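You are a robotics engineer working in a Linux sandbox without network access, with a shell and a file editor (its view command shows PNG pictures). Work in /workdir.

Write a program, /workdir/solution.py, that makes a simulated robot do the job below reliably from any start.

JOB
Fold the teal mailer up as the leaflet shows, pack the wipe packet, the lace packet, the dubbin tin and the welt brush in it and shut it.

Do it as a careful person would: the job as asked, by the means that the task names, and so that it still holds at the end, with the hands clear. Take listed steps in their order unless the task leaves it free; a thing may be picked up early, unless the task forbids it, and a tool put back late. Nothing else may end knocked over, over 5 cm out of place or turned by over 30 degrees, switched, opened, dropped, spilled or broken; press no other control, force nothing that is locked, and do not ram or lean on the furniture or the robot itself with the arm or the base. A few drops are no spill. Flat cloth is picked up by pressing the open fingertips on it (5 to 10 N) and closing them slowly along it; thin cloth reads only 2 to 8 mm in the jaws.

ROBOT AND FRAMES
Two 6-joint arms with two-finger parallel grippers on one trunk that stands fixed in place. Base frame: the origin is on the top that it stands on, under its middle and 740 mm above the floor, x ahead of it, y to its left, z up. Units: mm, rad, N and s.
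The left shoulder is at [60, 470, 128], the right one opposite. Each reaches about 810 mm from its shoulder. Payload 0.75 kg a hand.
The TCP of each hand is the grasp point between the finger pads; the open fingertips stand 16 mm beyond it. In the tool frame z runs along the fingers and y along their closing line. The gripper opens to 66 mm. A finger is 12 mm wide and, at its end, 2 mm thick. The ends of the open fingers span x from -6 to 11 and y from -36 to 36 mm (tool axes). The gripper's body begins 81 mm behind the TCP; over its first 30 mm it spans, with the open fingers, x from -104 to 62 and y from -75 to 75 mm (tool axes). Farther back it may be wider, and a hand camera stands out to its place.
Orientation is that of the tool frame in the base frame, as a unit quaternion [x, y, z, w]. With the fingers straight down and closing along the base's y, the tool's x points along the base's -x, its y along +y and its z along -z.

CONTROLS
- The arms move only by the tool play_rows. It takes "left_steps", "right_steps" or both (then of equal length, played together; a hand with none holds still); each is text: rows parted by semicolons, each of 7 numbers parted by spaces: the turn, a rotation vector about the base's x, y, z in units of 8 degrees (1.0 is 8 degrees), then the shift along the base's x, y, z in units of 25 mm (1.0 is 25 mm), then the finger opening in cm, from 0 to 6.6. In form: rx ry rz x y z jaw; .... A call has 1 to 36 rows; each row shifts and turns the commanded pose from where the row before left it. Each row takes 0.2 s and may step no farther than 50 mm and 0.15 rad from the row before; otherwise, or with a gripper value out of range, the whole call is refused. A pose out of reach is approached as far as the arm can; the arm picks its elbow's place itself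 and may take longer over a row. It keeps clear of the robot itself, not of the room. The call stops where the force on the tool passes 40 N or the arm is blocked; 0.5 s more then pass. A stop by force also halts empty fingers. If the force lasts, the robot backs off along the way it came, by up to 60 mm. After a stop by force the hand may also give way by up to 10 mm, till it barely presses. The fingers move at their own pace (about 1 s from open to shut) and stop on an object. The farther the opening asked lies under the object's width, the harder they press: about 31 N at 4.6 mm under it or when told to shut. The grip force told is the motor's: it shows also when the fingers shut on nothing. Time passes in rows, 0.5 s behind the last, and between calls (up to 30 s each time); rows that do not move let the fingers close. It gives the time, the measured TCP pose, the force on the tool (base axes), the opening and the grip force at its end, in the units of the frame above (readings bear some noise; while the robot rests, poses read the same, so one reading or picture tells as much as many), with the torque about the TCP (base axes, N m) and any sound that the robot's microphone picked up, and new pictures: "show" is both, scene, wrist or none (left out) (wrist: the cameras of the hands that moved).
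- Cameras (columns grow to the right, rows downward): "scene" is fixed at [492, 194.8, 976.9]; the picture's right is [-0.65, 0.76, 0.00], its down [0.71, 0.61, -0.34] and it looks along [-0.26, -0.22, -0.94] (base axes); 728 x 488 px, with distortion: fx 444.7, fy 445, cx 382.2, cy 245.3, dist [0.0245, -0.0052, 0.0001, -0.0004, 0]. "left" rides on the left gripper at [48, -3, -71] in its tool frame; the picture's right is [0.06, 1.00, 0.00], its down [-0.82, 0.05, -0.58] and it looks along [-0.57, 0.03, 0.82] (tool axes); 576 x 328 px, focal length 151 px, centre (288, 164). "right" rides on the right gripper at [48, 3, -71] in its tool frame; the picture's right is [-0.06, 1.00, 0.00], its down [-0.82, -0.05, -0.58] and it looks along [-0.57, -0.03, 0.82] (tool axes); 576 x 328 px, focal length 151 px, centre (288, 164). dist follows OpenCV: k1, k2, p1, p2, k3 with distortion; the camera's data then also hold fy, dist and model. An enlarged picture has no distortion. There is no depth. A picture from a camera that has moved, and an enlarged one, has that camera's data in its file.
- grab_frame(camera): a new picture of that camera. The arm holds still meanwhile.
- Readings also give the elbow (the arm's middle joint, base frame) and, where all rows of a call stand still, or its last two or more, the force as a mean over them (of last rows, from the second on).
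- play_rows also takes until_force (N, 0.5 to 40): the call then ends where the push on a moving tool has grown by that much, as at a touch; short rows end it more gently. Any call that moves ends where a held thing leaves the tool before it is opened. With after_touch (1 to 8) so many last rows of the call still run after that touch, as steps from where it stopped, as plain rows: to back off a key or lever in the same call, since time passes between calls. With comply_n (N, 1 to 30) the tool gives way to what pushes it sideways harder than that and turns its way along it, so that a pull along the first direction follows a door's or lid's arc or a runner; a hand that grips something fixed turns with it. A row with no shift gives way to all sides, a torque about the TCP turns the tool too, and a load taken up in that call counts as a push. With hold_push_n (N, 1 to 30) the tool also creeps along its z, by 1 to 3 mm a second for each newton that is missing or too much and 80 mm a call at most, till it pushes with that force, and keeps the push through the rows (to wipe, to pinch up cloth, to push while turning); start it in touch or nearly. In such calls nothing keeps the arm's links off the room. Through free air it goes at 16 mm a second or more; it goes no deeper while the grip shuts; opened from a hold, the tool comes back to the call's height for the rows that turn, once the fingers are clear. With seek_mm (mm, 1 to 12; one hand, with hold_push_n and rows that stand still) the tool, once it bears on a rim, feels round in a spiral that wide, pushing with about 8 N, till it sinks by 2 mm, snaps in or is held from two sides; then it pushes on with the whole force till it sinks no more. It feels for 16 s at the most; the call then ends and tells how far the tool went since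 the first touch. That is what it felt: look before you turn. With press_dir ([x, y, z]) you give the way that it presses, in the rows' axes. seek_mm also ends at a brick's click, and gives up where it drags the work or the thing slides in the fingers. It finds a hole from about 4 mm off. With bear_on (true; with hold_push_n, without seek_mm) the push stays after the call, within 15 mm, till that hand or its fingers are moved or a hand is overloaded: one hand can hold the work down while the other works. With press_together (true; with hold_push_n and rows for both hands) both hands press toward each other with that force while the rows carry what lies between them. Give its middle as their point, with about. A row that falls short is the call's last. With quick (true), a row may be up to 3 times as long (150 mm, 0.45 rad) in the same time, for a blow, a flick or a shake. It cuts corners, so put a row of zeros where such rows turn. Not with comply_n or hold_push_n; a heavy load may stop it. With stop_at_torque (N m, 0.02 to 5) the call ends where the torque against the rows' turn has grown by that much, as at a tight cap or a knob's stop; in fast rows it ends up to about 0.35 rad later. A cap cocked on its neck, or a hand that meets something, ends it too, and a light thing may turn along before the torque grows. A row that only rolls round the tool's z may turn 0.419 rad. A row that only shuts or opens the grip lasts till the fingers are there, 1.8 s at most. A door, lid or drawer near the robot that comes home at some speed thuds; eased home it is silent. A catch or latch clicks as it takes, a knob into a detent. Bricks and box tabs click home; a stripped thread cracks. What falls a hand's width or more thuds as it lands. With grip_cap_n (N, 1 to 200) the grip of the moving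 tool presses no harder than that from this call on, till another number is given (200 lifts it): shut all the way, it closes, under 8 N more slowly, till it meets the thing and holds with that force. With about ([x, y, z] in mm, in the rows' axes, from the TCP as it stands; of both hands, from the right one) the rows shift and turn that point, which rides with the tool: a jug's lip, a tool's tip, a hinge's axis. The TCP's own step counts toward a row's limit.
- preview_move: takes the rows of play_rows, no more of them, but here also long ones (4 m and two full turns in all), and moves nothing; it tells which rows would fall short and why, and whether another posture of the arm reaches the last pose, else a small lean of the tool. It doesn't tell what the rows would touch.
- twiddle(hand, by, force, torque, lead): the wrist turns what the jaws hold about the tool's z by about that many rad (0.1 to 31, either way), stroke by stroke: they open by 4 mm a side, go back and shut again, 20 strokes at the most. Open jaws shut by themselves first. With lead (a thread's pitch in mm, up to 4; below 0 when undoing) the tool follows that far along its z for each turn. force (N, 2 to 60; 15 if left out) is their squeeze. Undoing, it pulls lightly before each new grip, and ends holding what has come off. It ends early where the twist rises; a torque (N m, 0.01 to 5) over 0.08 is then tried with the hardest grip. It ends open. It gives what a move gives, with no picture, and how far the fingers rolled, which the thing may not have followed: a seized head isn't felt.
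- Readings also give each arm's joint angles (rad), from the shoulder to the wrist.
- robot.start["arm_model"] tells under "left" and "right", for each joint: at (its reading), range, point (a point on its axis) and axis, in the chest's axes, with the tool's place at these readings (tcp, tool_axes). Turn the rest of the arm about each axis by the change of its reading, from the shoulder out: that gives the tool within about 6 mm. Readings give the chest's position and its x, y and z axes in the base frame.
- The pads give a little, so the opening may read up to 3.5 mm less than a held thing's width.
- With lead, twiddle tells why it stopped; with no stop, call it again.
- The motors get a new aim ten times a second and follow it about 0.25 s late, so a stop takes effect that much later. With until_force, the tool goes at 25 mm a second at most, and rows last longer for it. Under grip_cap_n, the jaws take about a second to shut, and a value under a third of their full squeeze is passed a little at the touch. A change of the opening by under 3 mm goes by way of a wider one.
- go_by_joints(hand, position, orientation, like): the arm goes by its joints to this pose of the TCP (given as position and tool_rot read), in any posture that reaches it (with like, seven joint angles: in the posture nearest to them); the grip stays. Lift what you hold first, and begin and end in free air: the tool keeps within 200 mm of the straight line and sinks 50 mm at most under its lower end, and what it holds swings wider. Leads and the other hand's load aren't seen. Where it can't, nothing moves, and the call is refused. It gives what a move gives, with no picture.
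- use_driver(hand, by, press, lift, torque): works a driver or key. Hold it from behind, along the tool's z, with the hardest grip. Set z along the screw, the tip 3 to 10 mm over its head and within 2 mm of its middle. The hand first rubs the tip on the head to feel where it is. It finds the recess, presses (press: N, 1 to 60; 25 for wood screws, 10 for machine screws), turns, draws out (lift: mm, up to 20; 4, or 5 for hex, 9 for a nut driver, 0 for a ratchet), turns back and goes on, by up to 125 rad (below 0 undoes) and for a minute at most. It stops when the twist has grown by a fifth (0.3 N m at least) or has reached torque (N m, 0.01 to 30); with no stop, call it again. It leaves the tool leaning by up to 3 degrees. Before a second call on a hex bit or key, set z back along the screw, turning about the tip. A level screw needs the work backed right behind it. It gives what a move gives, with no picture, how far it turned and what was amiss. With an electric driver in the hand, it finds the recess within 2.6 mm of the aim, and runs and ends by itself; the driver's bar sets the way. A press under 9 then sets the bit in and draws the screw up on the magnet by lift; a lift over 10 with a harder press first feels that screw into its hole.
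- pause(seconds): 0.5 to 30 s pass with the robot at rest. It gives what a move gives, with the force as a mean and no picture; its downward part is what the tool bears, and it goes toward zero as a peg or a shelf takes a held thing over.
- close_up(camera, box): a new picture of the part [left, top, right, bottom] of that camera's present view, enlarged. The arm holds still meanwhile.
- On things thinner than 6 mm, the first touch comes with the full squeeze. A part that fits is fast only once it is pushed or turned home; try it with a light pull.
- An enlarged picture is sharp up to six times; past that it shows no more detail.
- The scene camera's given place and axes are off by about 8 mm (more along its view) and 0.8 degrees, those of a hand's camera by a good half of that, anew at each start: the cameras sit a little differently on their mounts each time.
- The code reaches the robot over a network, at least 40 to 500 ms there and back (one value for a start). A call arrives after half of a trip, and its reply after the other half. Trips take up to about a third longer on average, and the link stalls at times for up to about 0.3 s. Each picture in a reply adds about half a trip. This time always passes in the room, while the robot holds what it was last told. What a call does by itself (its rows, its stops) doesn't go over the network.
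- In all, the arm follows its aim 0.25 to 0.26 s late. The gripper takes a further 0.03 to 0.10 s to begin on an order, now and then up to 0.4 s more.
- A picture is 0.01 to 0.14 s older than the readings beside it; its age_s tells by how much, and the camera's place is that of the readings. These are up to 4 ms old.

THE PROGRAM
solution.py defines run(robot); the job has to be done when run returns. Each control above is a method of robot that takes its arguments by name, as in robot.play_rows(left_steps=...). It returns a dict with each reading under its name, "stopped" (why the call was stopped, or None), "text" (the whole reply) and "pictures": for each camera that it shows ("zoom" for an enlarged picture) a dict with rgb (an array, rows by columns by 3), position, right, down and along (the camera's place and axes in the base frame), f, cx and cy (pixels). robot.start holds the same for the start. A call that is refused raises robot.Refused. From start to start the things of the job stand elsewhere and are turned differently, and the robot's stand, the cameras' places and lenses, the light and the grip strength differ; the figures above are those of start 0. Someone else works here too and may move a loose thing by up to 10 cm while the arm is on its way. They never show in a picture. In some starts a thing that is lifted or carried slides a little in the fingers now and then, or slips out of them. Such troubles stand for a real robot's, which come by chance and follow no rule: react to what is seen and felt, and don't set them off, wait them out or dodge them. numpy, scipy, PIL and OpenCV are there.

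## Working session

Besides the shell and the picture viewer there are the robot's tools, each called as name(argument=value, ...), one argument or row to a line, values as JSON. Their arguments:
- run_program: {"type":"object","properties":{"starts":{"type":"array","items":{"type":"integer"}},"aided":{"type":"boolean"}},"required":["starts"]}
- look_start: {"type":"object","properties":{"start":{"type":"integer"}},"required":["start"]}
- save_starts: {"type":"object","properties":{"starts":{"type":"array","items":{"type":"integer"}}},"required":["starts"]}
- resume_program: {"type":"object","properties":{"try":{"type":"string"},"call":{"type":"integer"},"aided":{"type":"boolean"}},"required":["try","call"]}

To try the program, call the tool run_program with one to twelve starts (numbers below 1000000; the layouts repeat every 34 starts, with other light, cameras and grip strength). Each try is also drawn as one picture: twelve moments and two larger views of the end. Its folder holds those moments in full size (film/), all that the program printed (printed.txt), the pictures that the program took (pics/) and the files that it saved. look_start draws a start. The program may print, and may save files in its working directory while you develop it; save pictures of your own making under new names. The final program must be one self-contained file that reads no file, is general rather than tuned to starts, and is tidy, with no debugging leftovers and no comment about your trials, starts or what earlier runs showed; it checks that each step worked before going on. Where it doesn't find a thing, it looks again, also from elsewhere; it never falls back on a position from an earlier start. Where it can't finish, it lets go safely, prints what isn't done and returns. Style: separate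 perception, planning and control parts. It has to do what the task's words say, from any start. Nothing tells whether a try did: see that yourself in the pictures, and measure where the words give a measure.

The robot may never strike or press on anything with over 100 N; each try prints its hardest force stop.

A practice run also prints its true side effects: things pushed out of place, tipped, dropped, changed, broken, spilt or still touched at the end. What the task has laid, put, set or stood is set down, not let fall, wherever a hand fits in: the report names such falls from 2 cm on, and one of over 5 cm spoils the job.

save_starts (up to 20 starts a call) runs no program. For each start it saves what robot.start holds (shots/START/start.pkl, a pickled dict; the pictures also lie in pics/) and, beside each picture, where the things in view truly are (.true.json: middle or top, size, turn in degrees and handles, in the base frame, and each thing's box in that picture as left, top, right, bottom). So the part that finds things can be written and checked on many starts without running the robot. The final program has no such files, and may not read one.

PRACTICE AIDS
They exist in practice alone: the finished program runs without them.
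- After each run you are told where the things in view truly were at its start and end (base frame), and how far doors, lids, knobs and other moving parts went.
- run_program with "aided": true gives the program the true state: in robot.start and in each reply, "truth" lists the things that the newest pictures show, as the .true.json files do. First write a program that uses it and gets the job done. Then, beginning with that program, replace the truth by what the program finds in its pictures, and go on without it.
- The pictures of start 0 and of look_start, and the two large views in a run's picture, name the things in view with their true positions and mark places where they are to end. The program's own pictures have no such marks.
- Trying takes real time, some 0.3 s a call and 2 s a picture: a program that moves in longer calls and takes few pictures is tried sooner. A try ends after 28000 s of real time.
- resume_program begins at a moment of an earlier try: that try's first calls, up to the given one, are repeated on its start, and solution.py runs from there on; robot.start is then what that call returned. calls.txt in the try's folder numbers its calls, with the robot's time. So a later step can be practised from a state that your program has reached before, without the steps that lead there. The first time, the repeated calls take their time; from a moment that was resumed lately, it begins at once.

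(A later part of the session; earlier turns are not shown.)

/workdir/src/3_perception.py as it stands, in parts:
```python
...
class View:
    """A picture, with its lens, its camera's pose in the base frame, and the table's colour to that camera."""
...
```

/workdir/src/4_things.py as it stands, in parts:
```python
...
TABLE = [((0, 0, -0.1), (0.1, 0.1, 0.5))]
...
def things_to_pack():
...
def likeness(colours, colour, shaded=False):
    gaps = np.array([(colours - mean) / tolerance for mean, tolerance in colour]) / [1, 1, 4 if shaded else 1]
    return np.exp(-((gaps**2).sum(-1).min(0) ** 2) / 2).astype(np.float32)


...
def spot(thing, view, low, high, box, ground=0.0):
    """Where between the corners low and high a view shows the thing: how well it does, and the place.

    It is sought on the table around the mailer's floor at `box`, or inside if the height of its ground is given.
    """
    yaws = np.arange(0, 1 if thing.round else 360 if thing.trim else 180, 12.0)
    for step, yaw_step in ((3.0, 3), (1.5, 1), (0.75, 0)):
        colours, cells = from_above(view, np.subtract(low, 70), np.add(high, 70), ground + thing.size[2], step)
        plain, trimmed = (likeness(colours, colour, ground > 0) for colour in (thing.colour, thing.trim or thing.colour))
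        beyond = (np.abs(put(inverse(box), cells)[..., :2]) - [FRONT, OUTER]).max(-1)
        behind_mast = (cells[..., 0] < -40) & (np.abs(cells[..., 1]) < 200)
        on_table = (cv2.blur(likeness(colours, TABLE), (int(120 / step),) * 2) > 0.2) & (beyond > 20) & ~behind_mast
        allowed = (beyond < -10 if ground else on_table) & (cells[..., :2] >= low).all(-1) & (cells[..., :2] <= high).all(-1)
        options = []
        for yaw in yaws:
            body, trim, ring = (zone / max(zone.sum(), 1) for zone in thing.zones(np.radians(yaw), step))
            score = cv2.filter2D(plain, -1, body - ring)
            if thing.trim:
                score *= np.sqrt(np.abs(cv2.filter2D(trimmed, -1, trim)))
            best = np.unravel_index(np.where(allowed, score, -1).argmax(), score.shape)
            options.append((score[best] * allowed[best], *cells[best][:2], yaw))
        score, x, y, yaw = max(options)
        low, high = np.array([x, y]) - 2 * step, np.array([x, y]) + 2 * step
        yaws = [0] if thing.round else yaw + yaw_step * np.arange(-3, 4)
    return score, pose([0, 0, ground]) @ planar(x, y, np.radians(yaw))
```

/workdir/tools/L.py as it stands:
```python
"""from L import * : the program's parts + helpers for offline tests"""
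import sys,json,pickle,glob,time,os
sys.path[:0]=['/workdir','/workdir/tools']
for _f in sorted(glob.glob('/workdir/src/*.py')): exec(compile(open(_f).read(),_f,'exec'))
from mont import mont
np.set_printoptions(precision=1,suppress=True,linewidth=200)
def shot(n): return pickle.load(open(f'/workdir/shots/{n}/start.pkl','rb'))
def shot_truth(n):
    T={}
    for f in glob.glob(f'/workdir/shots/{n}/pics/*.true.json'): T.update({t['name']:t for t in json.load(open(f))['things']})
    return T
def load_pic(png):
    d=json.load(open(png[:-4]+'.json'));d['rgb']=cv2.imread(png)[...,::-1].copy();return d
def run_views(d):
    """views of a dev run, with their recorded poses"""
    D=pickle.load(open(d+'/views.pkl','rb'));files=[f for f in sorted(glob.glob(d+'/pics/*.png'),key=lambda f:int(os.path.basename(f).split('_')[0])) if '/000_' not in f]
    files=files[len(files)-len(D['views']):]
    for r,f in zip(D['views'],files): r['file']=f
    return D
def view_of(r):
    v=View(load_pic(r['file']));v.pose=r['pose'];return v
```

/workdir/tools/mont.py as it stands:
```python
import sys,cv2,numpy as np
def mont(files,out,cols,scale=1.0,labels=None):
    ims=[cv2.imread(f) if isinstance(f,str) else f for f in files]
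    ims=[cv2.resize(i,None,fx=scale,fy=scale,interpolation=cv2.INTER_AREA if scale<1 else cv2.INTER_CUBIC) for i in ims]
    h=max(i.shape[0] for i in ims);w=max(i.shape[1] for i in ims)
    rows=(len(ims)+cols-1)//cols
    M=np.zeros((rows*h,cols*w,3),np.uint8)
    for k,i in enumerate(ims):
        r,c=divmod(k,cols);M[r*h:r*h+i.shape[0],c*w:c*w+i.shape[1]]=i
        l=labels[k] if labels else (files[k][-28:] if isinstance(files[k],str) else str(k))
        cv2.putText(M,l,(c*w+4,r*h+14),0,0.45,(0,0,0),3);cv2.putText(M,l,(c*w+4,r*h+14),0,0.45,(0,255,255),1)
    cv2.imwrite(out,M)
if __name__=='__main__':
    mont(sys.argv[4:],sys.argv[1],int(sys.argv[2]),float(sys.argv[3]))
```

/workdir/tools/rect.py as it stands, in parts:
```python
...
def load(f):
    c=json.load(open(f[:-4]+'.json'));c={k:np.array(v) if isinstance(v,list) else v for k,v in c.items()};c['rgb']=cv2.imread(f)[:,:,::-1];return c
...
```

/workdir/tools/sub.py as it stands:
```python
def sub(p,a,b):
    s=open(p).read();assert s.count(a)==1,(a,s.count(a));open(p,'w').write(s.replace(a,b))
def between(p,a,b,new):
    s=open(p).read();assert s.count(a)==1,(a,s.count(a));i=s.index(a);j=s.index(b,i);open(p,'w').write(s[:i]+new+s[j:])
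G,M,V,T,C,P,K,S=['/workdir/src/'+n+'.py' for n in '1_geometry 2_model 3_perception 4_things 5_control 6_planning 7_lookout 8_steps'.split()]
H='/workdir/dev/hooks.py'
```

View /tmp/sp.png

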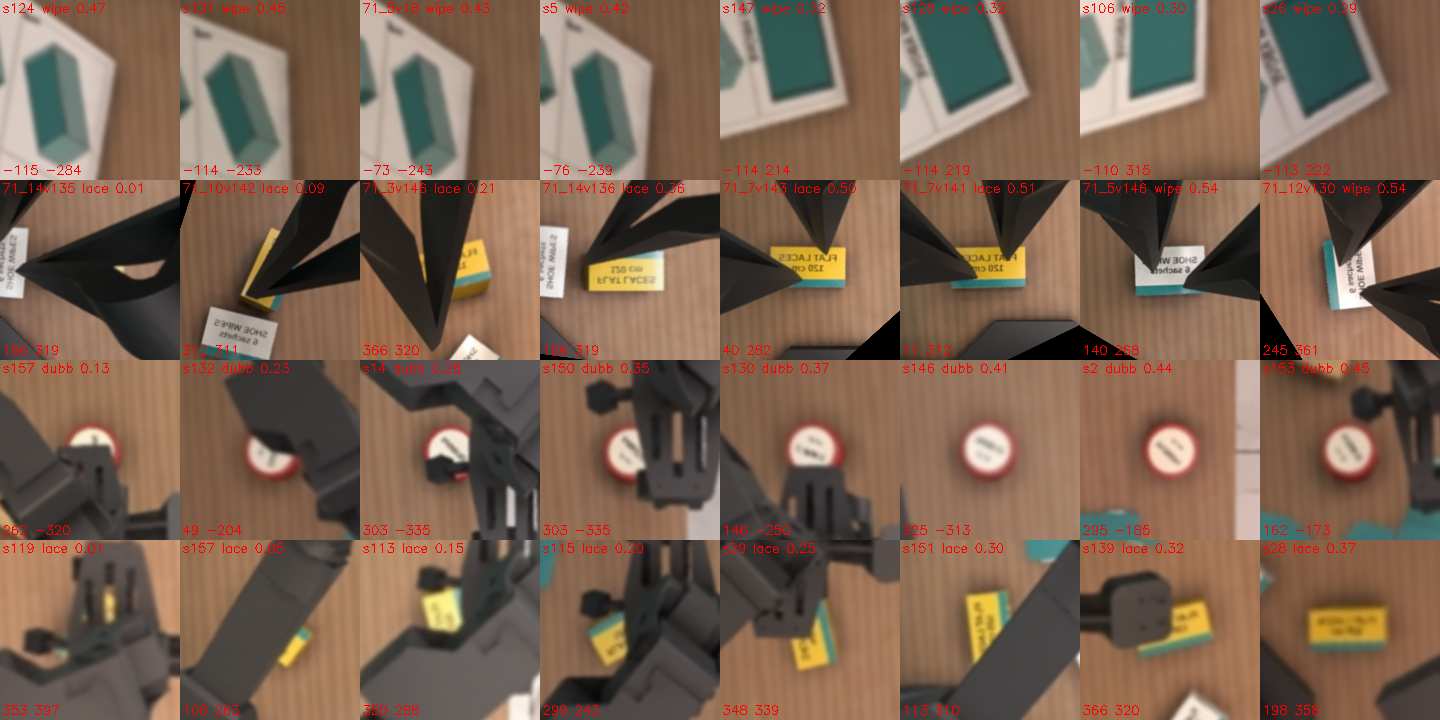

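```bash
cd /workdir/tools && cat > ed4.py <<'E'
from sub import *
sub(T,'''        behind_mast = (cells[..., 0] < -40) & (np.abs(cells[..., 1]) < 200)
        on_table = (cv2.blur(likeness(colours, TABLE), (int(120 / step),) * 2) > 0.2) & (beyond > 20) & ~behind_mast
''','''        least_bare = np.where(cells[..., 0] < -40, 0.65, 0.2)  # the leaflet, with its white and teal, stands behind the mast
        on_table = (cv2.blur(likeness(colours, TABLE), (int(120 / step),) * 2) > least_bare) & (beyond > 20)
''')
E
python3 ed4.py && cat > t_false.py <<'E'
from L import *
A=pickle.load(open('/tmp/set_shots.pkl','rb'));th=things_to_pack()[0];out=[]
for o in A:
    v=View(load_pic(o['file']),table=o['table']);v.pose=o['pose']
    sc,P=spot(th,v,(-110,-620),(-10,620),o['box']);c=o['truth'].get(th.name,{'centre':[999,999]})['centre']
    if np.linalg.norm(P[:2,3]-c[:2])>70: out.append((round(float(sc),2),o['tag'],P[:2,3]))
print(sorted(out,key=lambda x:-x[0])[:6])
print('min x of things',sorted((min(t['centre'][0] for n,t in o['truth'].items() if n in [q.name for q in things_to_pack()])) for o in A[:34])[:6])
E
python3 t_false.py; cd .. && ./mk
```

```text
[(0.12, 's24', array([-101.8,  122.5])), (0.12, 's32', array([-100.2,  270.2])), (0.12, 's102', array([-110.8,  143.5])), (0.12, 's123', array([-66.5, 184. ])), (0.12, 's157', array([-68.8, 184.8])), (0.12, 's159', array([-105.5,  198.2]))]
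min x of things [-9.0, -9.0, 0.0, 5.0, 6.0, 6.0]
```

run_program(
  starts=[222,223,224,225,226,228,230,231,232,233,236,237],
  aided=true,
)

```text
start 222: the program ran to its end; ended at 1097 s after 685 calls; force stops 0; side effects: none; picture: runs/075_start222/film.png
truly, at the start (base frame, mm): teal mailer middle [289.0, 8.0, 2.0], turned 99.0 degrees; wipe packet middle [277.0, 293.0, 9.0], turned -133.0 degrees; teal mailer inside top [285.0, 7.0, 3.0], turned 99.0 degrees; lace packet middle [131.0, 318.0, 9.0], turned -166.0 degrees; dubbin tin middle [6.0, -180.0, 9.0], turned 13.0 degrees; welt brush middle [228.0, -330.0, 10.0], turned -113.0 degrees; teal mailer left outer wall middle [308.0, -120.0, 2.0], turned to -0.0 degrees (shut 90.0, open 0.0); teal mailer left front ear middle [394.0, -98.0, 2.0], turned to -0.0 degrees (shut 90.0, open 0.0); teal mailer left wall top middle [314.0, -153.0, 2.0], turned to 0.0 degrees (shut 90.0, open 0.0); teal mailer right wall top middle [264.0, 169.0, 2.0], turned to 0.0 degrees (shut 90.0, open 0.0); teal mailer left inner wall middle [319.0, -186.0, 2.0], turned to 0.0 degrees (shut 90.0, open 0.0); teal mailer right outer wall middle [269.0, 135.0, 2.0], turned to -0.0 degrees (shut 90.0, open 0.0); teal mailer right inner wall middle [259.0, 202.0, 2.0], turned to 0.0 degrees (shut 90.0, open 0.0); teal mailer right front ear middle [358.0, 141.0, 2.0], turned to -0.0 degrees (shut 90.0, open 0.0); teal mailer left back ear middle [220.0, -125.0, 2.0], turned to 0.0 degrees (shut 90.0, open 0.0); teal mailer front wall middle [377.0, 21.0, 2.0], turned to 0.0 degrees (shut 90.0, open 0.0)
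truly, at the end (base frame, mm): teal mailer middle [178.0, 3.0, 2.0], turned 86.0 degrees; wipe packet middle [171.0, -29.0, 12.0], turned 176.0 degrees; teal mailer inside top [174.0, 3.0, 3.0], turned 86.0 degrees; lace packet middle [175.0, 33.0, 12.0], turned 176.0 degrees; teal mailer left wall top middle [172.0, -92.0, 63.0], turned to 88.2 degrees (shut 90.0, open 0.0); teal mailer right wall top middle [185.0, 98.0, 63.0], turned to 88.5 degrees (shut 90.0, open 0.0); teal mailer left front ear middle [207.0, -95.0, 33.0], turned to 89.5 degrees (shut 90.0, open 0.0); teal mailer left outer wall middle [171.0, -96.0, 32.0], turned to 89.5 degrees (shut 90.0, open 0.0); teal mailer right outer wall middle [185.0, 101.0, 32.0], turned to 89.5 degrees (shut 90.0, open 0.0); teal mailer left lid wing middle [165.0, -84.0, 40.0], turned to 88.9 degrees (shut 90.0, open 0.0); teal mailer right lid wing middle [177.0, 90.0, 40.0], turned to 88.9 degrees (shut 90.0, open 0.0); teal mailer left inner wall middle [172.0, -89.0, 33.0], turned to 91.2 degrees (shut 90.0, open 0.0); teal mailer right front ear middle [220.0, 95.0, 33.0], turned to 89.5 degrees (shut 90.0, open 0.0); teal mailer right inner wall middle [184.0, 94.0, 33.0], turned to 90.9 degrees (shut 90.0, open 0.0); teal mailer right back ear middle [149.0, 100.0, 33.0], turned to 89.5 degrees (shut 90.0, open 0.0); teal mailer left back ear middle [136.0, -90.0, 33.0], turned to 89.5 degrees (shut 90.0, open 0.0)
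truly, parts that move: teal mailer left outer wall turns from 90 (shut) to 0 (open) degrees: -0 at the start, -0.1 to 90.2 on the way, 89.5 at the end; teal mailer left front ear turns from 90 (shut) to 0 (open) degrees: -0 at the start, -77.1 to 131.6 on the way, 89.5 at the end; teal mailer left wall top turns from 90 (shut) to 0 (open) degrees: 0 at the start, 0 to 88.5 on the way, 88.2 at the end; teal mailer right wall top turns from 90 (shut) to 0 (open) degrees: 0 at the start, 0 to 97.7 on the way, 88.5 at the end; teal mailer left inner wall turns from 90 (shut) to 0 (open) degrees: 0 at the start, 0 to 111.1 on the way, 91.2 at the end; teal mailer right outer wall turns from 90 (shut) to 0 (open) degrees: -0 at the start, -0.1 to 90.1 on the way, 89.5 at the end; teal mailer right inner wall turns from 90 (shut) to 0 (open) degrees: 0 at the start, 0 to 109.2 on the way, 90.9 at the end; teal mailer right front ear turns from 90 (shut) to 0 (open) degrees: -0 at the start, -77.1 to 129.3 on the way, 89.5 at the end

start 223: the program ran to its end; ended at 1095 s after 620 calls; force stops 0; side effects: none; picture: runs/075_start223/film.png
truly, at the start (base frame, mm): teal mailer middle [234.0, -26.0, 2.0], turned 71.0 degrees; wipe packet middle [199.0, 356.0, 9.0], turned 120.0 degrees; teal mailer inside top [230.0, -25.0, 3.0], turned 71.0 degrees; lace packet middle [184.0, 219.0, 9.0], turned 28.0 degrees; dubbin tin middle [353.0, -344.0, 9.0], turned -88.0 degrees; welt brush middle [105.0, -315.0, 10.0], turned -50.0 degrees; teal mailer right inner wall middle [299.0, 159.0, 2.0], turned to 0.0 degrees (shut 90.0, open 0.0); teal mailer right wall top middle [288.0, 127.0, 2.0], turned to 0.0 degrees (shut 90.0, open 0.0);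 teal mailer right outer wall middle [276.0, 95.0, 2.0], turned to -0.0 degrees (shut 90.0, open 0.0); teal mailer right front ear middle [357.0, 59.0, 2.0], turned to -0.0 degrees (shut 90.0, open 0.0); teal mailer left front ear middle [277.0, -170.0, 2.0], turned to -0.0 degrees (shut 90.0, open 0.0); teal mailer right back ear middle [191.0, 117.0, 2.0], turned to 0.0 degrees (shut 90.0, open 0.0); teal mailer front wall middle [318.0, -56.0, 2.0], turned to 0.0 degrees (shut 90.0, open 0.0); teal mailer left wall top middle [180.0, -180.0, 2.0], turned to 0.0 degrees (shut 90.0, open 0.0); teal mailer left outer wall middle [191.0, -148.0, 2.0], turned to -0.0 degrees (shut 90.0, open 0.0); teal mailer left inner wall middle [168.0, -211.0, 2.0], turned to 0.0 degrees (shut 90.0, open 0.0)
truly, at the end (base frame, mm): teal mailer middle [180.0, 4.0, 2.0], turned 86.0 degrees; wipe packet middle [176.0, -26.0, 12.0], turned 176.0 degrees; lace packet middle [180.0, 36.0, 12.0], turned -4.0 degrees; dubbin tin middle [173.0, -26.0, 29.0], turned -92.0 degrees; teal mailer right wall top middle [187.0, 99.0, 63.0], turned to 88.8 degrees (shut 90.0, open 0.0); teal mailer left wall top middle [173.0, -91.0, 63.0], turned to 88.4 degrees (shut 90.0, open 0.0); teal mailer right outer wall middle [187.0, 102.0, 32.0], turned to 89.5 degrees (shut 90.0, open 0.0); teal mailer left front ear middle [208.0, -94.0, 33.0], turned to 89.5 degrees (shut 90.0, open 0.0); teal mailer left outer wall middle [173.0, -95.0, 32.0], turned to 89.5 degrees (shut 90.0, open 0.0); teal mailer right front ear middle [222.0, 96.0, 33.0], turned to 89.5 degrees (shut 90.0, open 0.0); teal mailer right inner wall middle [187.0, 95.0, 33.0], turned to 90.6 degrees (shut 90.0, open 0.0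); teal mailer right back ear middle [151.0, 101.0, 33.0], turned to 89.5 degrees (shut 90.0, open 0.0); teal mailer left lid wing middle [167.0, -83.0, 40.0], turned to 88.9 degrees (shut 90.0, open 0.0); teal mailer left inner wall middle [173.0, -88.0, 33.0], turned to 90.9 degrees (shut 90.0, open 0.0); teal mailer left back ear middle [137.0, -89.0, 33.0], turned to 89.5 degrees (shut 90.0, open 0.0); teal mailer lid middle [172.0, 4.0, 62.0], turned to 95.9 degrees (shut 90.0, open 0.0)
truly, parts that move: teal mailer right inner wall turns from 90 (shut) to 0 (open) degrees: 0 at the start, 0 to 103.4 on the way, 90.6 at the end; teal mailer right wall top turns from 90 (shut) to 0 (open) degrees: 0 at the start, 0 to 92 on the way, 88.8 at the end; teal mailer right outer wall turns from 90 (shut) to 0 (open) degrees: -0 at the start, -0 to 90.2 on the way, 89.5 at the end; teal mailer right front ear turns from 90 (shut) to 0 (open) degrees: -0 at the start, -78 to 133.9 on the way, 89.5 at the end; teal mailer left front ear turns from 90 (shut) to 0 (open) degrees: -0 at the start, -78 to 141.5 on the way, 89.5 at the end; teal mailer right back ear turns from 90 (shut) to 0 (open) degrees: 0 at the start, 0 to 89.8 on the way, 89.5 at the end; teal mailer front wall turns from 90 (shut) to 0 (open) degrees: 0 at the start, 0 to 161.3 on the way, 85.5 at the end; teal mailer left wall top turns from 90 (shut) to 0 (open) degrees: 0 at the start, 0 to 88.8 on the way, 88.4 at the end

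start 224: the program ran to its end; ended at 931 s after 630 calls; force stops 0; side effects: none; picture: runs/075_start224/film.png
truly, at the start (base frame, mm): teal mailer middle [189.0, -17.0, 2.0], turned 96.0 degrees; wipe packet middle [223.0, 309.0, 9.0], turned 165.0 degrees; teal mailer inside top [185.0, -17.0, 3.0], turned 96.0 degrees; lace packet middle [367.0, 195.0, 9.0], turned -14.0 degrees; dubbin tin middle [107.0, -268.0, 9.0], turned 3.0 degrees; welt brush middle [321.0, -311.0, 10.0], turned 112.0 degrees; teal mailer right front ear middle [265.0, 112.0, 2.0], turned to -0.0 degrees (shut 90.0, open 0.0); teal mailer left front ear middle [289.0, -129.0, 2.0], turned to -0.0 degrees (shut 90.0, open 0.0); teal mailer front wall middle [278.0, -8.0, 2.0], turned to 0.0 degrees (shut 90.0, open 0.0); teal mailer right outer wall middle [177.0, 112.0, 2.0], turned to -0.0 degrees (shut 90.0, open 0.0); teal mailer right wall top middle [174.0, 145.0, 2.0], turned to 0.0 degrees (shut 90.0, open 0.0); teal mailer right inner wall middle [170.0, 178.0, 2.0], turned to 0.0 degrees (shut 90.0, open 0.0); teal mailer left outer wall middle [202.0, -145.0, 2.0], turned to -0.0 degrees (shut 90.0, open 0.0); teal mailer left wall top middle [205.0, -179.0, 2.0], turned to 0.0 degrees (shut 90.0, open 0.0); teal mailer left inner wall middle [209.0, -212.0, 2.0], turned to 0.0 degrees (shut 90.0, open 0.0); teal mailer right back ear middle [90.0, 95.0, 2.0], turned to 0.0 degrees (shut 90.0, open 0.0)
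truly, at the end (base frame, mm): teal mailer middle [172.0, -1.0, 2.0], turned 83.0 degrees; wipe packet middle [163.0, -32.0, 12.0], turned 172.0 degrees; lace packet middle [171.0, 27.0, 12.0], turned -7.0 degrees; welt brush middle [173.0, 28.0, 30.0], turned 173.0 degrees; teal mailer right wall top middle [184.0, 94.0, 63.0], turned to 88.3 degrees (shut 90.0, open 0.0); teal mailer left wall top middle [160.0, -95.0, 63.0], turned to 87.9 degrees (shut 90.0, open 0.0); teal mailer left front ear middle [194.0, -100.0, 33.0], turned to 89.5 degrees (shut 90.0, open 0.0); teal mailer right outer wall middle [184.0, 97.0, 32.0], turned to 89.5 degrees (shut 90.0, open 0.0); teal mailer left outer wall middle [159.0, -99.0, 32.0], turned to 89.5 degrees (shut 90.0, open 0.0); teal mailer right lid wing middle [176.0, 87.0, 40.0], turned to 88.9 degrees (shut 90.0, open 0.0); teal mailer right back ear middle [148.0, 98.0, 33.0], turned to 89.5 degrees (shut 90.0, open 0.0); teal mailer right inner wall middle [184.0, 90.0, 33.0], turned to 91.0 degrees (shut 90.0, open 0.0); teal mailer right front ear middle [219.0, 89.0, 33.0], turned to 89.5 degrees (shut 90.0, open 0.0); teal mailer left lid wing middle [154.0, -87.0, 40.0], turned to 88.9 degrees (shut 90.0, open 0.0); teal mailer left inner wall middle [160.0, -92.0, 33.0], turned to 91.4 degrees (shut 90.0, open 0.0); teal mailer left back ear middle [124.0, -91.0, 33.0], turned to 89.5 degrees (shut 90.0, open 0.0)
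truly, parts that move: teal mailer right front ear turns from 90 (shut) to 0 (open) degrees: -0 at the start, -77.1 to 136.4 on the way, 89.5 at the end; teal mailer left front ear turns from 90 (shut) to 0 (open) degrees: -0 at the start, -77.1 to 143.5 on the way, 89.5 at the end; teal mailer front wall turns from 90 (shut) to 0 (open) degrees: 0 at the start, 0 to 161 on the way, 85.4 at the end; teal mailer right outer wall turns from 90 (shut) to 0 (open) degrees: -0 at the start, -0 to 90 on the way, 89.5 at the end; teal mailer right wall top turns from 90 (shut) to 0 (open) degrees: 0 at the start, 0 to 96.8 on the way, 88.3 at the end; teal mailer right inner wall turns from 90 (shut) to 0 (open) degrees: 0 at the start, 0 to 110.2 on the way, 91 at the end; teal mailer left outer wall turns from 90 (shut) to 0 (open) degrees: -0 at the start, -0 to 90 on the way, 89.5 at the end; teal mailer left wall top turns from 90 (shut) to 0 (open) degrees: 0 at the start, 0 to 88.4 on the way, 87.9 at the end

start 225: the program ran to its end; ended at 1105 s after 639 calls; force stops 0; side effects: none; picture: runs/075_start225/film.png
truly, at the start (base frame, mm): teal mailer middle [286.0, -2.0, 2.0], turned 84.0 degrees; wipe packet middle [301.0, 316.0, 9.0], turned -1.0 degrees; teal mailer inside top [282.0, -1.0, 3.0], turned 84.0 degrees; lace packet middle [109.0, 263.0, 9.0], turned 36.0 degrees; dubbin tin middle [262.0, -320.0, 9.0], turned -93.0 degrees; welt brush middle [163.0, -262.0, 10.0], turned 28.0 degrees; teal mailer left outer wall middle [272.0, -130.0, 2.0], turned to -0.0 degrees (shut 90.0, open 0.0); teal mailer right front ear middle [387.0, 109.0, 2.0], turned to -0.0 degrees (shut 90.0, open 0.0); teal mailer left wall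 top middle [268.0, -164.0, 2.0], turned to 0.0 degrees (shut 90.0, open 0.0); teal mailer right wall top middle [304.0, 160.0, 2.0], turned to 0.0 degrees (shut 90.0, open 0.0); teal mailer left back ear middle [185.0, -112.0, 2.0], turned to 0.0 degrees (shut 90.0, open 0.0); teal mailer right inner wall middle [308.0, 193.0, 2.0], turned to 0.0 degrees (shut 90.0, open 0.0); teal mailer right outer wall middle [300.0, 126.0, 2.0], turned to -0.0 degrees (shut 90.0, open 0.0); teal mailer left front ear middle [360.0, -132.0, 2.0], turned to -0.0 degrees (shut 90.0, open 0.0); teal mailer left inner wall middle [264.0, -197.0, 2.0], turned to 0.0 degrees (shut 90.0, open 0.0); teal mailer back wall middle [197.0, 8.0, 2.0], turned to -0.0 degrees (shut 90.0, open 0.0)
truly, at the end (base frame, mm): teal mailer middle [169.0, 3.0, 2.0], turned 87.0 degrees; wipe packet middle [162.0, -25.0, 12.0], turned -3.0 degrees; teal mailer inside top [165.0, 4.0, 3.0], turned 87.0 degrees; lace packet middle [169.0, 36.0, 12.0], turned 177.0 degrees; dubbin tin middle [164.0, -25.0, 29.0], turned -111.0 degrees; welt brush middle [166.0, 35.0, 30.0], turned -3.0 degrees; teal mailer right wall top middle [175.0, 99.0, 63.0], turned to 88.8 degrees (shut 90.0, open 0.0); teal mailer left wall top middle [164.0, -92.0, 63.0], turned to 88.4 degrees (shut 90.0, open 0.0); teal mailer right outer wall middle [175.0, 102.0, 32.0], turned to 89.5 degrees (shut 90.0, open 0.0); teal mailer right front ear middle [210.0, 96.0, 33.0], turned to 89.5 degrees (shut 90.0, open 0.0); teal mailer right lid wing middle [167.0, 91.0, 38.0], turned to 89.0 degrees (shut 90.0, open 0.0); teal mailer left front ear middle [199.0, -94.0, 33.0], turned to 89.5 degrees (shut 90.0, open 0.0); teal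 mailer right inner wall middle [175.0, 95.0, 33.0], turned to 90.5 degrees (shut 90.0, open 0.0); teal mailer left outer wall middle [164.0, -95.0, 32.0], turned to 89.5 degrees (shut 90.0, open 0.0); teal mailer right back ear middle [139.0, 101.0, 33.0], turned to 89.5 degrees (shut 90.0, open 0.0); teal mailer left inner wall middle [164.0, -88.0, 33.0], turned to 91.0 degrees (shut 90.0, open 0.0)
truly, parts that move: teal mailer left outer wall turns from 90 (shut) to 0 (open) degrees: -0 at the start, -0 to 90 on the way, 89.5 at the end; teal mailer right front ear turns from 90 (shut) to 0 (open) degrees: -0 at the start, -76.6 to 141.4 on the way, 89.5 at the end; teal mailer left wall top turns from 90 (shut) to 0 (open) degrees: 0 at the start, 0 to 88.8 on the way, 88.4 at the end; teal mailer right wall top turns from 90 (shut) to 0 (open) degrees: 0 at the start, 0 to 97.7 on the way, 88.8 at the end; teal mailer left back ear turns from 90 (shut) to 0 (open) degrees: 0 at the start, 0 to 91.1 on the way, 89.5 at the end; teal mailer right inner wall turns from 90 (shut) to 0 (open) degrees: 0 at the start, 0 to 109.5 on the way, 90.5 at the end; teal mailer right outer wall turns from 90 (shut) to 0 (open) degrees: -0 at the start, -0 to 90 on the way, 89.5 at the end; teal mailer left front ear turns from 90 (shut) to 0 (open) degrees: -0 at the start, -77.3 to 132 on the way, 89.5 at the end

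start 226: the program ran to its end; ended at 958 s after 654 calls; force stops 0; side effects: none; picture: runs/075_start226/film.png
truly, at the start (base frame, mm): teal mailer middle [227.0, 24.0, 2.0], turned 89.0 degrees; wipe packet middle [171.0, 365.0, 9.0], turned -3.0 degrees; teal mailer inside top [223.0, 24.0, 3.0], turned 89.0 degrees; lace packet middle [76.0, 231.0, 9.0], turned 176.0 degrees; dubbin tin middle [207.0, -303.0, 9.0], turned 172.0 degrees; welt brush middle [114.0, -223.0, 10.0], turned -89.0 degrees; teal mailer left front ear middle [313.0, -99.0, 2.0], turned to -0.0 degrees (shut 90.0, open 0.0); teal mailer left outer wall middle [224.0, -105.0, 2.0], turned to -0.0 degrees (shut 90.0, open 0.0); teal mailer right front ear middle [317.0, 143.0, 2.0], turned to -0.0 degrees (shut 90.0, open 0.0); teal mailer left wall top middle [224.0, -139.0, 2.0], turned to 0.0 degrees (shut 90.0, open 0.0); teal mailer left inner wall middle [223.0, -172.0, 2.0], turned to 0.0 degrees (shut 90.0, open 0.0); teal mailer right wall top middle [230.0, 186.0, 2.0], turned to 0.0 degrees (shut 90.0, open 0.0); teal mailer front wall middle [316.0, 22.0, 2.0], turned to 0.0 degrees (shut 90.0, open 0.0); teal mailer right inner wall middle [231.0, 220.0, 2.0], turned to 0.0 degrees (shut 90.0, open 0.0); teal mailer right outer wall middle [229.0, 153.0, 2.0], turned to -0.0 degrees (shut 90.0, open 0.0); teal mailer left back ear middle [136.0, -96.0, 2.0], turned to 0.0 degrees (shut 90.0, open 0.0)
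truly, at the end (base frame, mm): teal mailer middle [182.0, 3.0, 2.0], turned 87.0 degrees; wipe packet middle [176.0, -29.0, 12.0], turned -3.0 degrees; teal mailer inside top [178.0, 3.0, 3.0], turned 87.0 degrees; teal mailer right wall top middle [186.0, 98.0, 63.0], turned to 88.4 degrees (shut 90.0, open 0.0); teal mailer left wall top middle [177.0, -93.0, 63.0], turned to 87.9 degrees (shut 90.0, open 0.0); teal mailer right outer wall middle [186.0, 101.0, 32.0], turned to 89.5 degrees (shut 90.0, open 0.0); teal mailer right front ear middle [221.0, 96.0, 33.0], turned to 89.5 degrees (shut 90.0, open 0.0); teal mailer right lid wing middle [179.0, 90.0, 40.0], turned to 88.9 degrees (shut 90.0, open 0.0); teal mailer left outer wall middle [177.0, -96.0, 32.0], turned to 89.5 degrees (shut 90.0, open 0.0); teal mailer left front ear middle [213.0, -94.0, 33.0], turned to 89.5 degrees (shut 90.0, open 0.0); teal mailer right inner wall middle [186.0, 94.0, 33.0], turned to 91.0 degrees (shut 90.0, open 0.0); teal mailer left lid wing middle [171.0, -84.0, 40.0], turned to 88.9 degrees (shut 90.0, open 0.0); teal mailer right back ear middle [150.0, 99.0, 33.0], turned to 89.5 degrees (shut 90.0, open 0.0); teal mailer left inner wall middle [177.0, -89.0, 33.0], turned to 91.4 degrees (shut 90.0, open 0.0); teal mailer left back ear middle [141.0, -91.0, 33.0], turned to 89.5 degrees (shut 90.0, open 0.0); teal mailer lid middle [174.0, 3.0, 63.0], turned to 95.4 degrees (shut 90.0, open 0.0)
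truly, parts that move: teal mailer left front ear turns from 90 (shut) to 0 (open) degrees: -0 at the start, -77.3 to 141.9 on the way, 89.5 at the end; teal mailer left outer wall turns from 90 (shut) to 0 (open) degrees: -0 at the start, -0 to 90 on the way, 89.5 at the end; teal mailer right front ear turns from 90 (shut) to 0 (open) degrees: -0 at the start, -77.3 to 143.4 on the way, 89.5 at the end; teal mailer left wall top turns from 90 (shut) to 0 (open) degrees: 0 at the start, 0 to 88.3 on the way, 87.9 at the end; teal mailer left inner wall turns from 90 (shut) to 0 (open) degrees: 0 at the start, 0 to 110.8 on the way, 91.4 at the end; teal mailer right wall top turns from 90 (shut) to 0 (open) degrees: 0 at the start, 0 to 96 on the way, 88.4 at the end; teal mailer front wall turns from 90 (shut) to 0 (open) degrees: 0 at the start, 0 to 161.1 on the way, 85.1 at the end; teal mailer right inner wall turns from 90 (shut) to 0 (open) degrees: 0 at the start, 0 to 107.6 on the way, 91 at the end

start 228: the program ran to its end; ended at 900 s after 653 calls; force stops 0; side effects: none; picture: runs/075_start228/film.png
truly, at the start (base frame, mm): teal mailer middle [212.0, -32.0, 2.0], turned 88.0 degrees; wipe packet middle [305.0, 320.0, 9.0], turned -63.0 degrees; teal mailer inside top [208.0, -32.0, 3.0], turned 88.0 degrees; lace packet middle [97.0, 212.0, 9.0], turned -145.0 degrees; dubbin tin middle [69.0, -231.0, 9.0], turned -113.0 degrees; welt brush middle [211.0, -414.0, 10.0], turned 82.0 degrees; teal mailer right front ear middle [305.0, 85.0, 2.0], turned to -0.0 degrees (shut 90.0, open 0.0); teal mailer left front ear middle [295.0, -157.0, 2.0], turned to -0.0 degrees (shut 90.0, open 0.0); teal mailer right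 outer wall middle [217.0, 97.0, 2.0], turned to -0.0 degrees (shut 90.0, open 0.0); teal mailer right wall top middle [219.0, 131.0, 2.0], turned to 0.0 degrees (shut 90.0, open 0.0); teal mailer right inner wall middle [220.0, 164.0, 2.0], turned to 0.0 degrees (shut 90.0, open 0.0); teal mailer front wall middle [301.0, -36.0, 2.0], turned to 0.0 degrees (shut 90.0, open 0.0); teal mailer left inner wall middle [204.0, -228.0, 2.0], turned to 0.0 degrees (shut 90.0, open 0.0); teal mailer left wall top middle [205.0, -195.0, 2.0], turned to 0.0 degrees (shut 90.0, open 0.0); teal mailer left outer wall middle [207.0, -161.0, 2.0], turned to -0.0 degrees (shut 90.0, open 0.0); teal mailer right back ear middle [129.0, 92.0, 2.0], turned to 0.0 degrees (shut 90.0, open 0.0)
truly, at the end (base frame, mm): teal mailer middle [157.0, -1.0, 2.0], turned 83.0 degrees; wipe packet middle [150.0, -31.0, 12.0], turned -8.0 degrees; teal mailer right wall top middle [169.0, 94.0, 63.0], turned to 88.8 degrees (shut 90.0, open 0.0); teal mailer left wall top middle [146.0, -96.0, 63.0], turned to 88.5 degrees (shut 90.0, open 0.0); teal mailer left front ear middle [181.0, -100.0, 33.0], turned to 89.5 degrees (shut 90.0, open 0.0); teal mailer right outer wall middle [169.0, 97.0, 32.0], turned to 89.5 degrees (shut 90.0, open 0.0); teal mailer right lid wing middle [162.0, 87.0, 41.0], turned to 88.9 degrees (shut 90.0, open 0.0); teal mailer left outer wall middle [145.0, -99.0, 32.0], turned to 89.5 degrees (shut 90.0, open 0.0); teal mailer right front ear middle [204.0, 89.0, 33.0], turned to 89.5 degrees (shut 90.0, open 0.0); teal mailer right inner wall middle [168.0, 90.0, 33.0], turned to 90.5 degrees (shut 90.0, open 0.0); teal mailer left lid wing middle [141.0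, -87.0, 41.0], turned to 88.9 degrees (shut 90.0, open 0.0); teal mailer right back ear middle [133.0, 98.0, 33.0], turned to 89.5 degrees (shut 90.0, open 0.0); teal mailer left inner wall middle [146.0, -92.0, 33.0], turned to 90.8 degrees (shut 90.0, open 0.0); teal mailer lid middle [150.0, 0.0, 64.0], turned to 94.5 degrees (shut 90.0, open 0.0); teal mailer tuck flap middle [210.0, -7.0, 38.0], turned to 83.5 degrees (shut 90.0, open 0.0); teal mailer front wall middle [219.0, -8.0, 32.0], turned to 84.5 degrees (shut 90.0, open 0.0)
truly, parts that move: teal mailer right front ear turns from 90 (shut) to 0 (open) degrees: -0 at the start, -76.9 to 134.3 on the way, 89.5 at the end; teal mailer left front ear turns from 90 (shut) to 0 (open) degrees: -0 at the start, -76.9 to 131.2 on the way, 89.5 at the end; teal mailer right outer wall turns from 90 (shut) to 0 (open) degrees: -0 at the start, -0 to 90.4 on the way, 89.5 at the end; teal mailer right wall top turns from 90 (shut) to 0 (open) degrees: 0 at the start, 0 to 97.5 on the way, 88.8 at the end; teal mailer right inner wall turns from 90 (shut) to 0 (open) degrees: 0 at the start, 0 to 110.5 on the way, 90.5 at the end; teal mailer front wall turns from 90 (shut) to 0 (open) degrees: 0 at the start, 0 to 161 on the way, 84.5 at the end; teal mailer left inner wall turns from 90 (shut) to 0 (open) degrees: 0 at the start, 0 to 111 on the way, 90.8 at the end; teal mailer left wall top turns from 90 (shut) to 0 (open) degrees: 0 at the start, 0 to 88.8 on the way, 88.5 at the end

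start 230: the program ran to its end; ended at 947 s after 639 calls; force stops 0; side effects: none; picture: runs/075_start230/film.png
truly, at the start (base frame, mm): teal mailer middle [244.0, -28.0, 2.0], turned 88.0 degrees; wipe packet middle [195.0, 263.0, 9.0], turned -106.0 degrees; teal mailer inside top [240.0, -28.0, 3.0], turned 88.0 degrees; lace packet middle [53.0, 199.0, 9.0], turned 2.0 degrees; dubbin tin middle [236.0, -406.0, 9.0], turned -63.0 degrees; welt brush middle [-9.0, -321.0, 10.0], turned 140.0 degrees; teal mailer right front ear middle [337.0, 89.0, 2.0], turned to -0.0 degrees (shut 90.0, open 0.0); teal mailer front wall middle [333.0, -32.0, 2.0], turned to 0.0 degrees (shut 90.0, open 0.0); teal mailer right outer wall middle [250.0, 100.0, 2.0], turned to -0.0 degrees (shut 90.0, open 0.0); teal mailer right wall top middle [251.0, 134.0, 2.0], turned to 0.0 degrees (shut 90.0, open 0.0); teal mailer right inner wall middle [252.0, 168.0, 2.0], turned to 0.0 degrees (shut 90.0, open 0.0); teal mailer right back ear middle [161.0, 96.0, 2.0], turned to 0.0 degrees (shut 90.0, open 0.0); teal mailer back wall middle [154.0, -25.0, 2.0], turned to -0.0 degrees (shut 90.0, open 0.0); teal mailer left front ear middle [327.0, -153.0, 2.0], turned to -0.0 degrees (shut 90.0, open 0.0); teal mailer left outer wall middle [239.0, -157.0, 2.0], turned to -0.0 degrees (shut 90.0, open 0.0); teal mailer left inner wall middle [236.0, -224.0, 2.0], turned to 0.0 degrees (shut 90.0, open 0.0)
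truly, at the end (base frame, mm): teal mailer middle [181.0, 2.0, 2.0], turned 84.0 degrees; wipe packet middle [172.0, -28.0, 12.0], turned -6.0 degrees; teal mailer inside top [177.0, 3.0, 3.0], turned 84.0 degrees; teal mailer right wall top middle [191.0, 97.0, 63.0], turned to 88.6 degrees (shut 90.0, open 0.0); teal mailer left wall top middle [172.0, -93.0, 63.0], turned to 88.2 degrees (shut 90.0, open 0.0); teal mailer right outer wall middle [191.0, 100.0, 32.0], turned to 89.5 degrees (shut 90.0, open 0.0); teal mailer left front ear middle [207.0, -96.0, 33.0], turned to 89.5 degrees (shut 90.0, open 0.0); teal mailer right lid wing middle [183.0, 90.0, 40.0], turned to 88.9 degrees (shut 90.0, open 0.0); teal mailer left outer wall middle [172.0, -96.0, 32.0], turned to 89.5 degrees (shut 90.0, open 0.0); teal mailer right front ear middle [226.0, 93.0, 33.0], turned to 89.5 degrees (shut 90.0, open 0.0); teal mailer right inner wall middle [190.0, 93.0, 33.0], turned to 90.8 degrees (shut 90.0, open 0.0); teal mailer right back ear middle [155.0, 100.0, 33.0], turned to 89.5 degrees (shut 90.0, open 0.0); teal mailer left lid wing middle [167.0, -84.0, 40.0], turned to 88.9 degrees (shut 90.0, open 0.0); teal mailer left inner wall middle [173.0, -89.0, 33.0], turned to 91.1 degrees (shut 90.0, open 0.0); teal mailer left back ear middle [137.0, -89.0, 33.0], turned to 89.5 degrees (shut 90.0, open 0.0); teal mailer lid middle [174.0, 3.0, 63.0], turned to 95.1 degrees (shut 90.0, open 0.0)
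truly, parts that move: teal mailer right front ear turns from 90 (shut) to 0 (open) degrees: -0 at the start, -76.5 to 143.1 on the way, 89.5 at the end; teal mailer front wall turns from 90 (shut) to 0 (open) degrees: 0 at the start, 0 to 160.9 on the way, 85.1 at the end; teal mailer right outer wall turns from 90 (shut) to 0 (open) degrees: -0 at the start, -0 to 90 on the way, 89.5 at the end; teal mailer right wall top turns from 90 (shut) to 0 (open) degrees: 0 at the start, 0 to 93.9 on the way, 88.6 at the end; teal mailer right inner wall turns from 90 (shut) to 0 (open) degrees: 0 at the start, 0 to 110.3 on the way, 90.8 at the end; teal mailer right back ear turns from 90 (shut) to 0 (open) degrees: 0 at the start, 0 to 89.7 on the way, 89.5 at the end; teal mailer back wall turns from 90 (shut) to 0 (open) degrees: -0 at the start, -0.3 to 88.5 on the way, 84.2 at the end; teal mailer left front ear turns from 90 (shut) to 0 (open) degrees: -0 at the start, -76.5 to 134.2 on the way, 89.5 at the end

start 231: the program ran to its end; ended at 1087 s after 657 calls; force stops 0; side effects: none; picture: runs/075_start231/film.png
truly, at the start (base frame, mm): teal mailer middle [235.0, -16.0, 2.0], turned 92.0 degrees; wipe packet middle [16.0, 195.0, 9.0], turned 32.0 degrees; teal mailer inside top [231.0, -16.0, 3.0], turned 92.0 degrees; lace packet middle [303.0, 377.0, 9.0], turned 155.0 degrees; dubbin tin middle [138.0, -261.0, 9.0], turned -69.0 degrees; welt brush middle [333.0, -252.0, 10.0], turned -2.0 degrees; teal mailer left front ear middle [327.0, -134.0, 2.0], turned to -0.0 degrees (shut 90.0, open 0.0); teal mailer left outer wall middle [239.0, -145.0, 2.0], turned to -0.0 degrees (shut 90.0, open 0.0); teal mailer left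 wall top middle [240.0, -179.0, 2.0], turned to 0.0 degrees (shut 90.0, open 0.0); teal mailer left inner wall middle [242.0, -212.0, 2.0], turned to 0.0 degrees (shut 90.0, open 0.0); teal mailer right front ear middle [319.0, 108.0, 2.0], turned to -0.0 degrees (shut 90.0, open 0.0); teal mailer right wall top middle [229.0, 147.0, 2.0], turned to 0.0 degrees (shut 90.0, open 0.0); teal mailer right inner wall middle [228.0, 180.0, 2.0], turned to 0.0 degrees (shut 90.0, open 0.0); teal mailer right outer wall middle [230.0, 113.0, 2.0], turned to -0.0 degrees (shut 90.0, open 0.0); teal mailer front wall middle [324.0, -13.0, 2.0], turned to 0.0 degrees (shut 90.0, open 0.0); teal mailer left back ear middle [151.0, -140.0, 2.0], turned to 0.0 degrees (shut 90.0, open 0.0)
truly, at the end (base frame, mm): teal mailer middle [170.0, -6.0, 2.0], turned 84.0 degrees; teal mailer inside top [166.0, -6.0, 3.0], turned 84.0 degrees; lace packet middle [167.0, 23.0, 12.0], turned 174.0 degrees; welt brush middle [166.0, 21.0, 30.0], turned -7.0 degrees; teal mailer left wall top middle [160.0, -101.0, 63.0], turned to 88.2 degrees (shut 90.0, open 0.0); teal mailer right wall top middle [179.0, 89.0, 63.0], turned to 88.5 degrees (shut 90.0, open 0.0); teal mailer left front ear middle [195.0, -105.0, 33.0], turned to 89.5 degrees (shut 90.0, open 0.0); teal mailer left outer wall middle [159.0, -104.0, 32.0], turned to 89.5 degrees (shut 90.0, open 0.0); teal mailer left inner wall middle [160.0, -97.0, 33.0], turned to 91.1 degrees (shut 90.0, open 0.0); teal mailer left lid wing middle [153.0, -92.0, 38.0], turned to 89.0 degrees (shut 90.0, open 0.0); teal mailer right outer wall middle [180.0, 92.0, 32.0], turned to 89.5 degrees (shut 90.0, open 0.0); teal mailer right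 front ear middle [215.0, 85.0, 33.0], turned to 89.5 degrees (shut 90.0, open 0.0); teal mailer right lid wing middle [171.0, 81.0, 38.0], turned to 89.0 degrees (shut 90.0, open 0.0); teal mailer left back ear middle [124.0, -97.0, 33.0], turned to 89.5 degrees (shut 90.0, open 0.0); teal mailer right inner wall middle [179.0, 85.0, 33.0], turned to 90.8 degrees (shut 90.0, open 0.0); teal mailer right back ear middle [144.0, 92.0, 33.0], turned to 89.5 degrees (shut 90.0, open 0.0)
truly, parts that move: teal mailer left front ear turns from 90 (shut) to 0 (open) degrees: -0 at the start, -77 to 144.7 on the way, 89.5 at the end; teal mailer left outer wall turns from 90 (shut) to 0 (open) degrees: -0 at the start, -0.1 to 90.1 on the way, 89.5 at the end; teal mailer left wall top turns from 90 (shut) to 0 (open) degrees: 0 at the start, 0 to 88.5 on the way, 88.2 at the end; teal mailer left inner wall turns from 90 (shut) to 0 (open) degrees: 0 at the start, 0 to 111.1 on the way, 91.1 at the end; teal mailer right front ear turns from 90 (shut) to 0 (open) degrees: -0 at the start, -77 to 135 on the way, 89.5 at the end; teal mailer right wall top turns from 90 (shut) to 0 (open) degrees: 0 at the start, 0 to 95.6 on the way, 88.5 at the end; teal mailer right inner wall turns from 90 (shut) to 0 (open) degrees: 0 at the start, 0 to 107.3 on the way, 90.8 at the end; teal mailer right outer wall turns from 90 (shut) to 0 (open) degrees: -0 at the start, -0 to 90.4 on the way, 89.5 at the end

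start 232: the program ran to its end; ended at 980 s after 648 calls; force stops 0; side effects: none; picture: runs/075_start232/film.png
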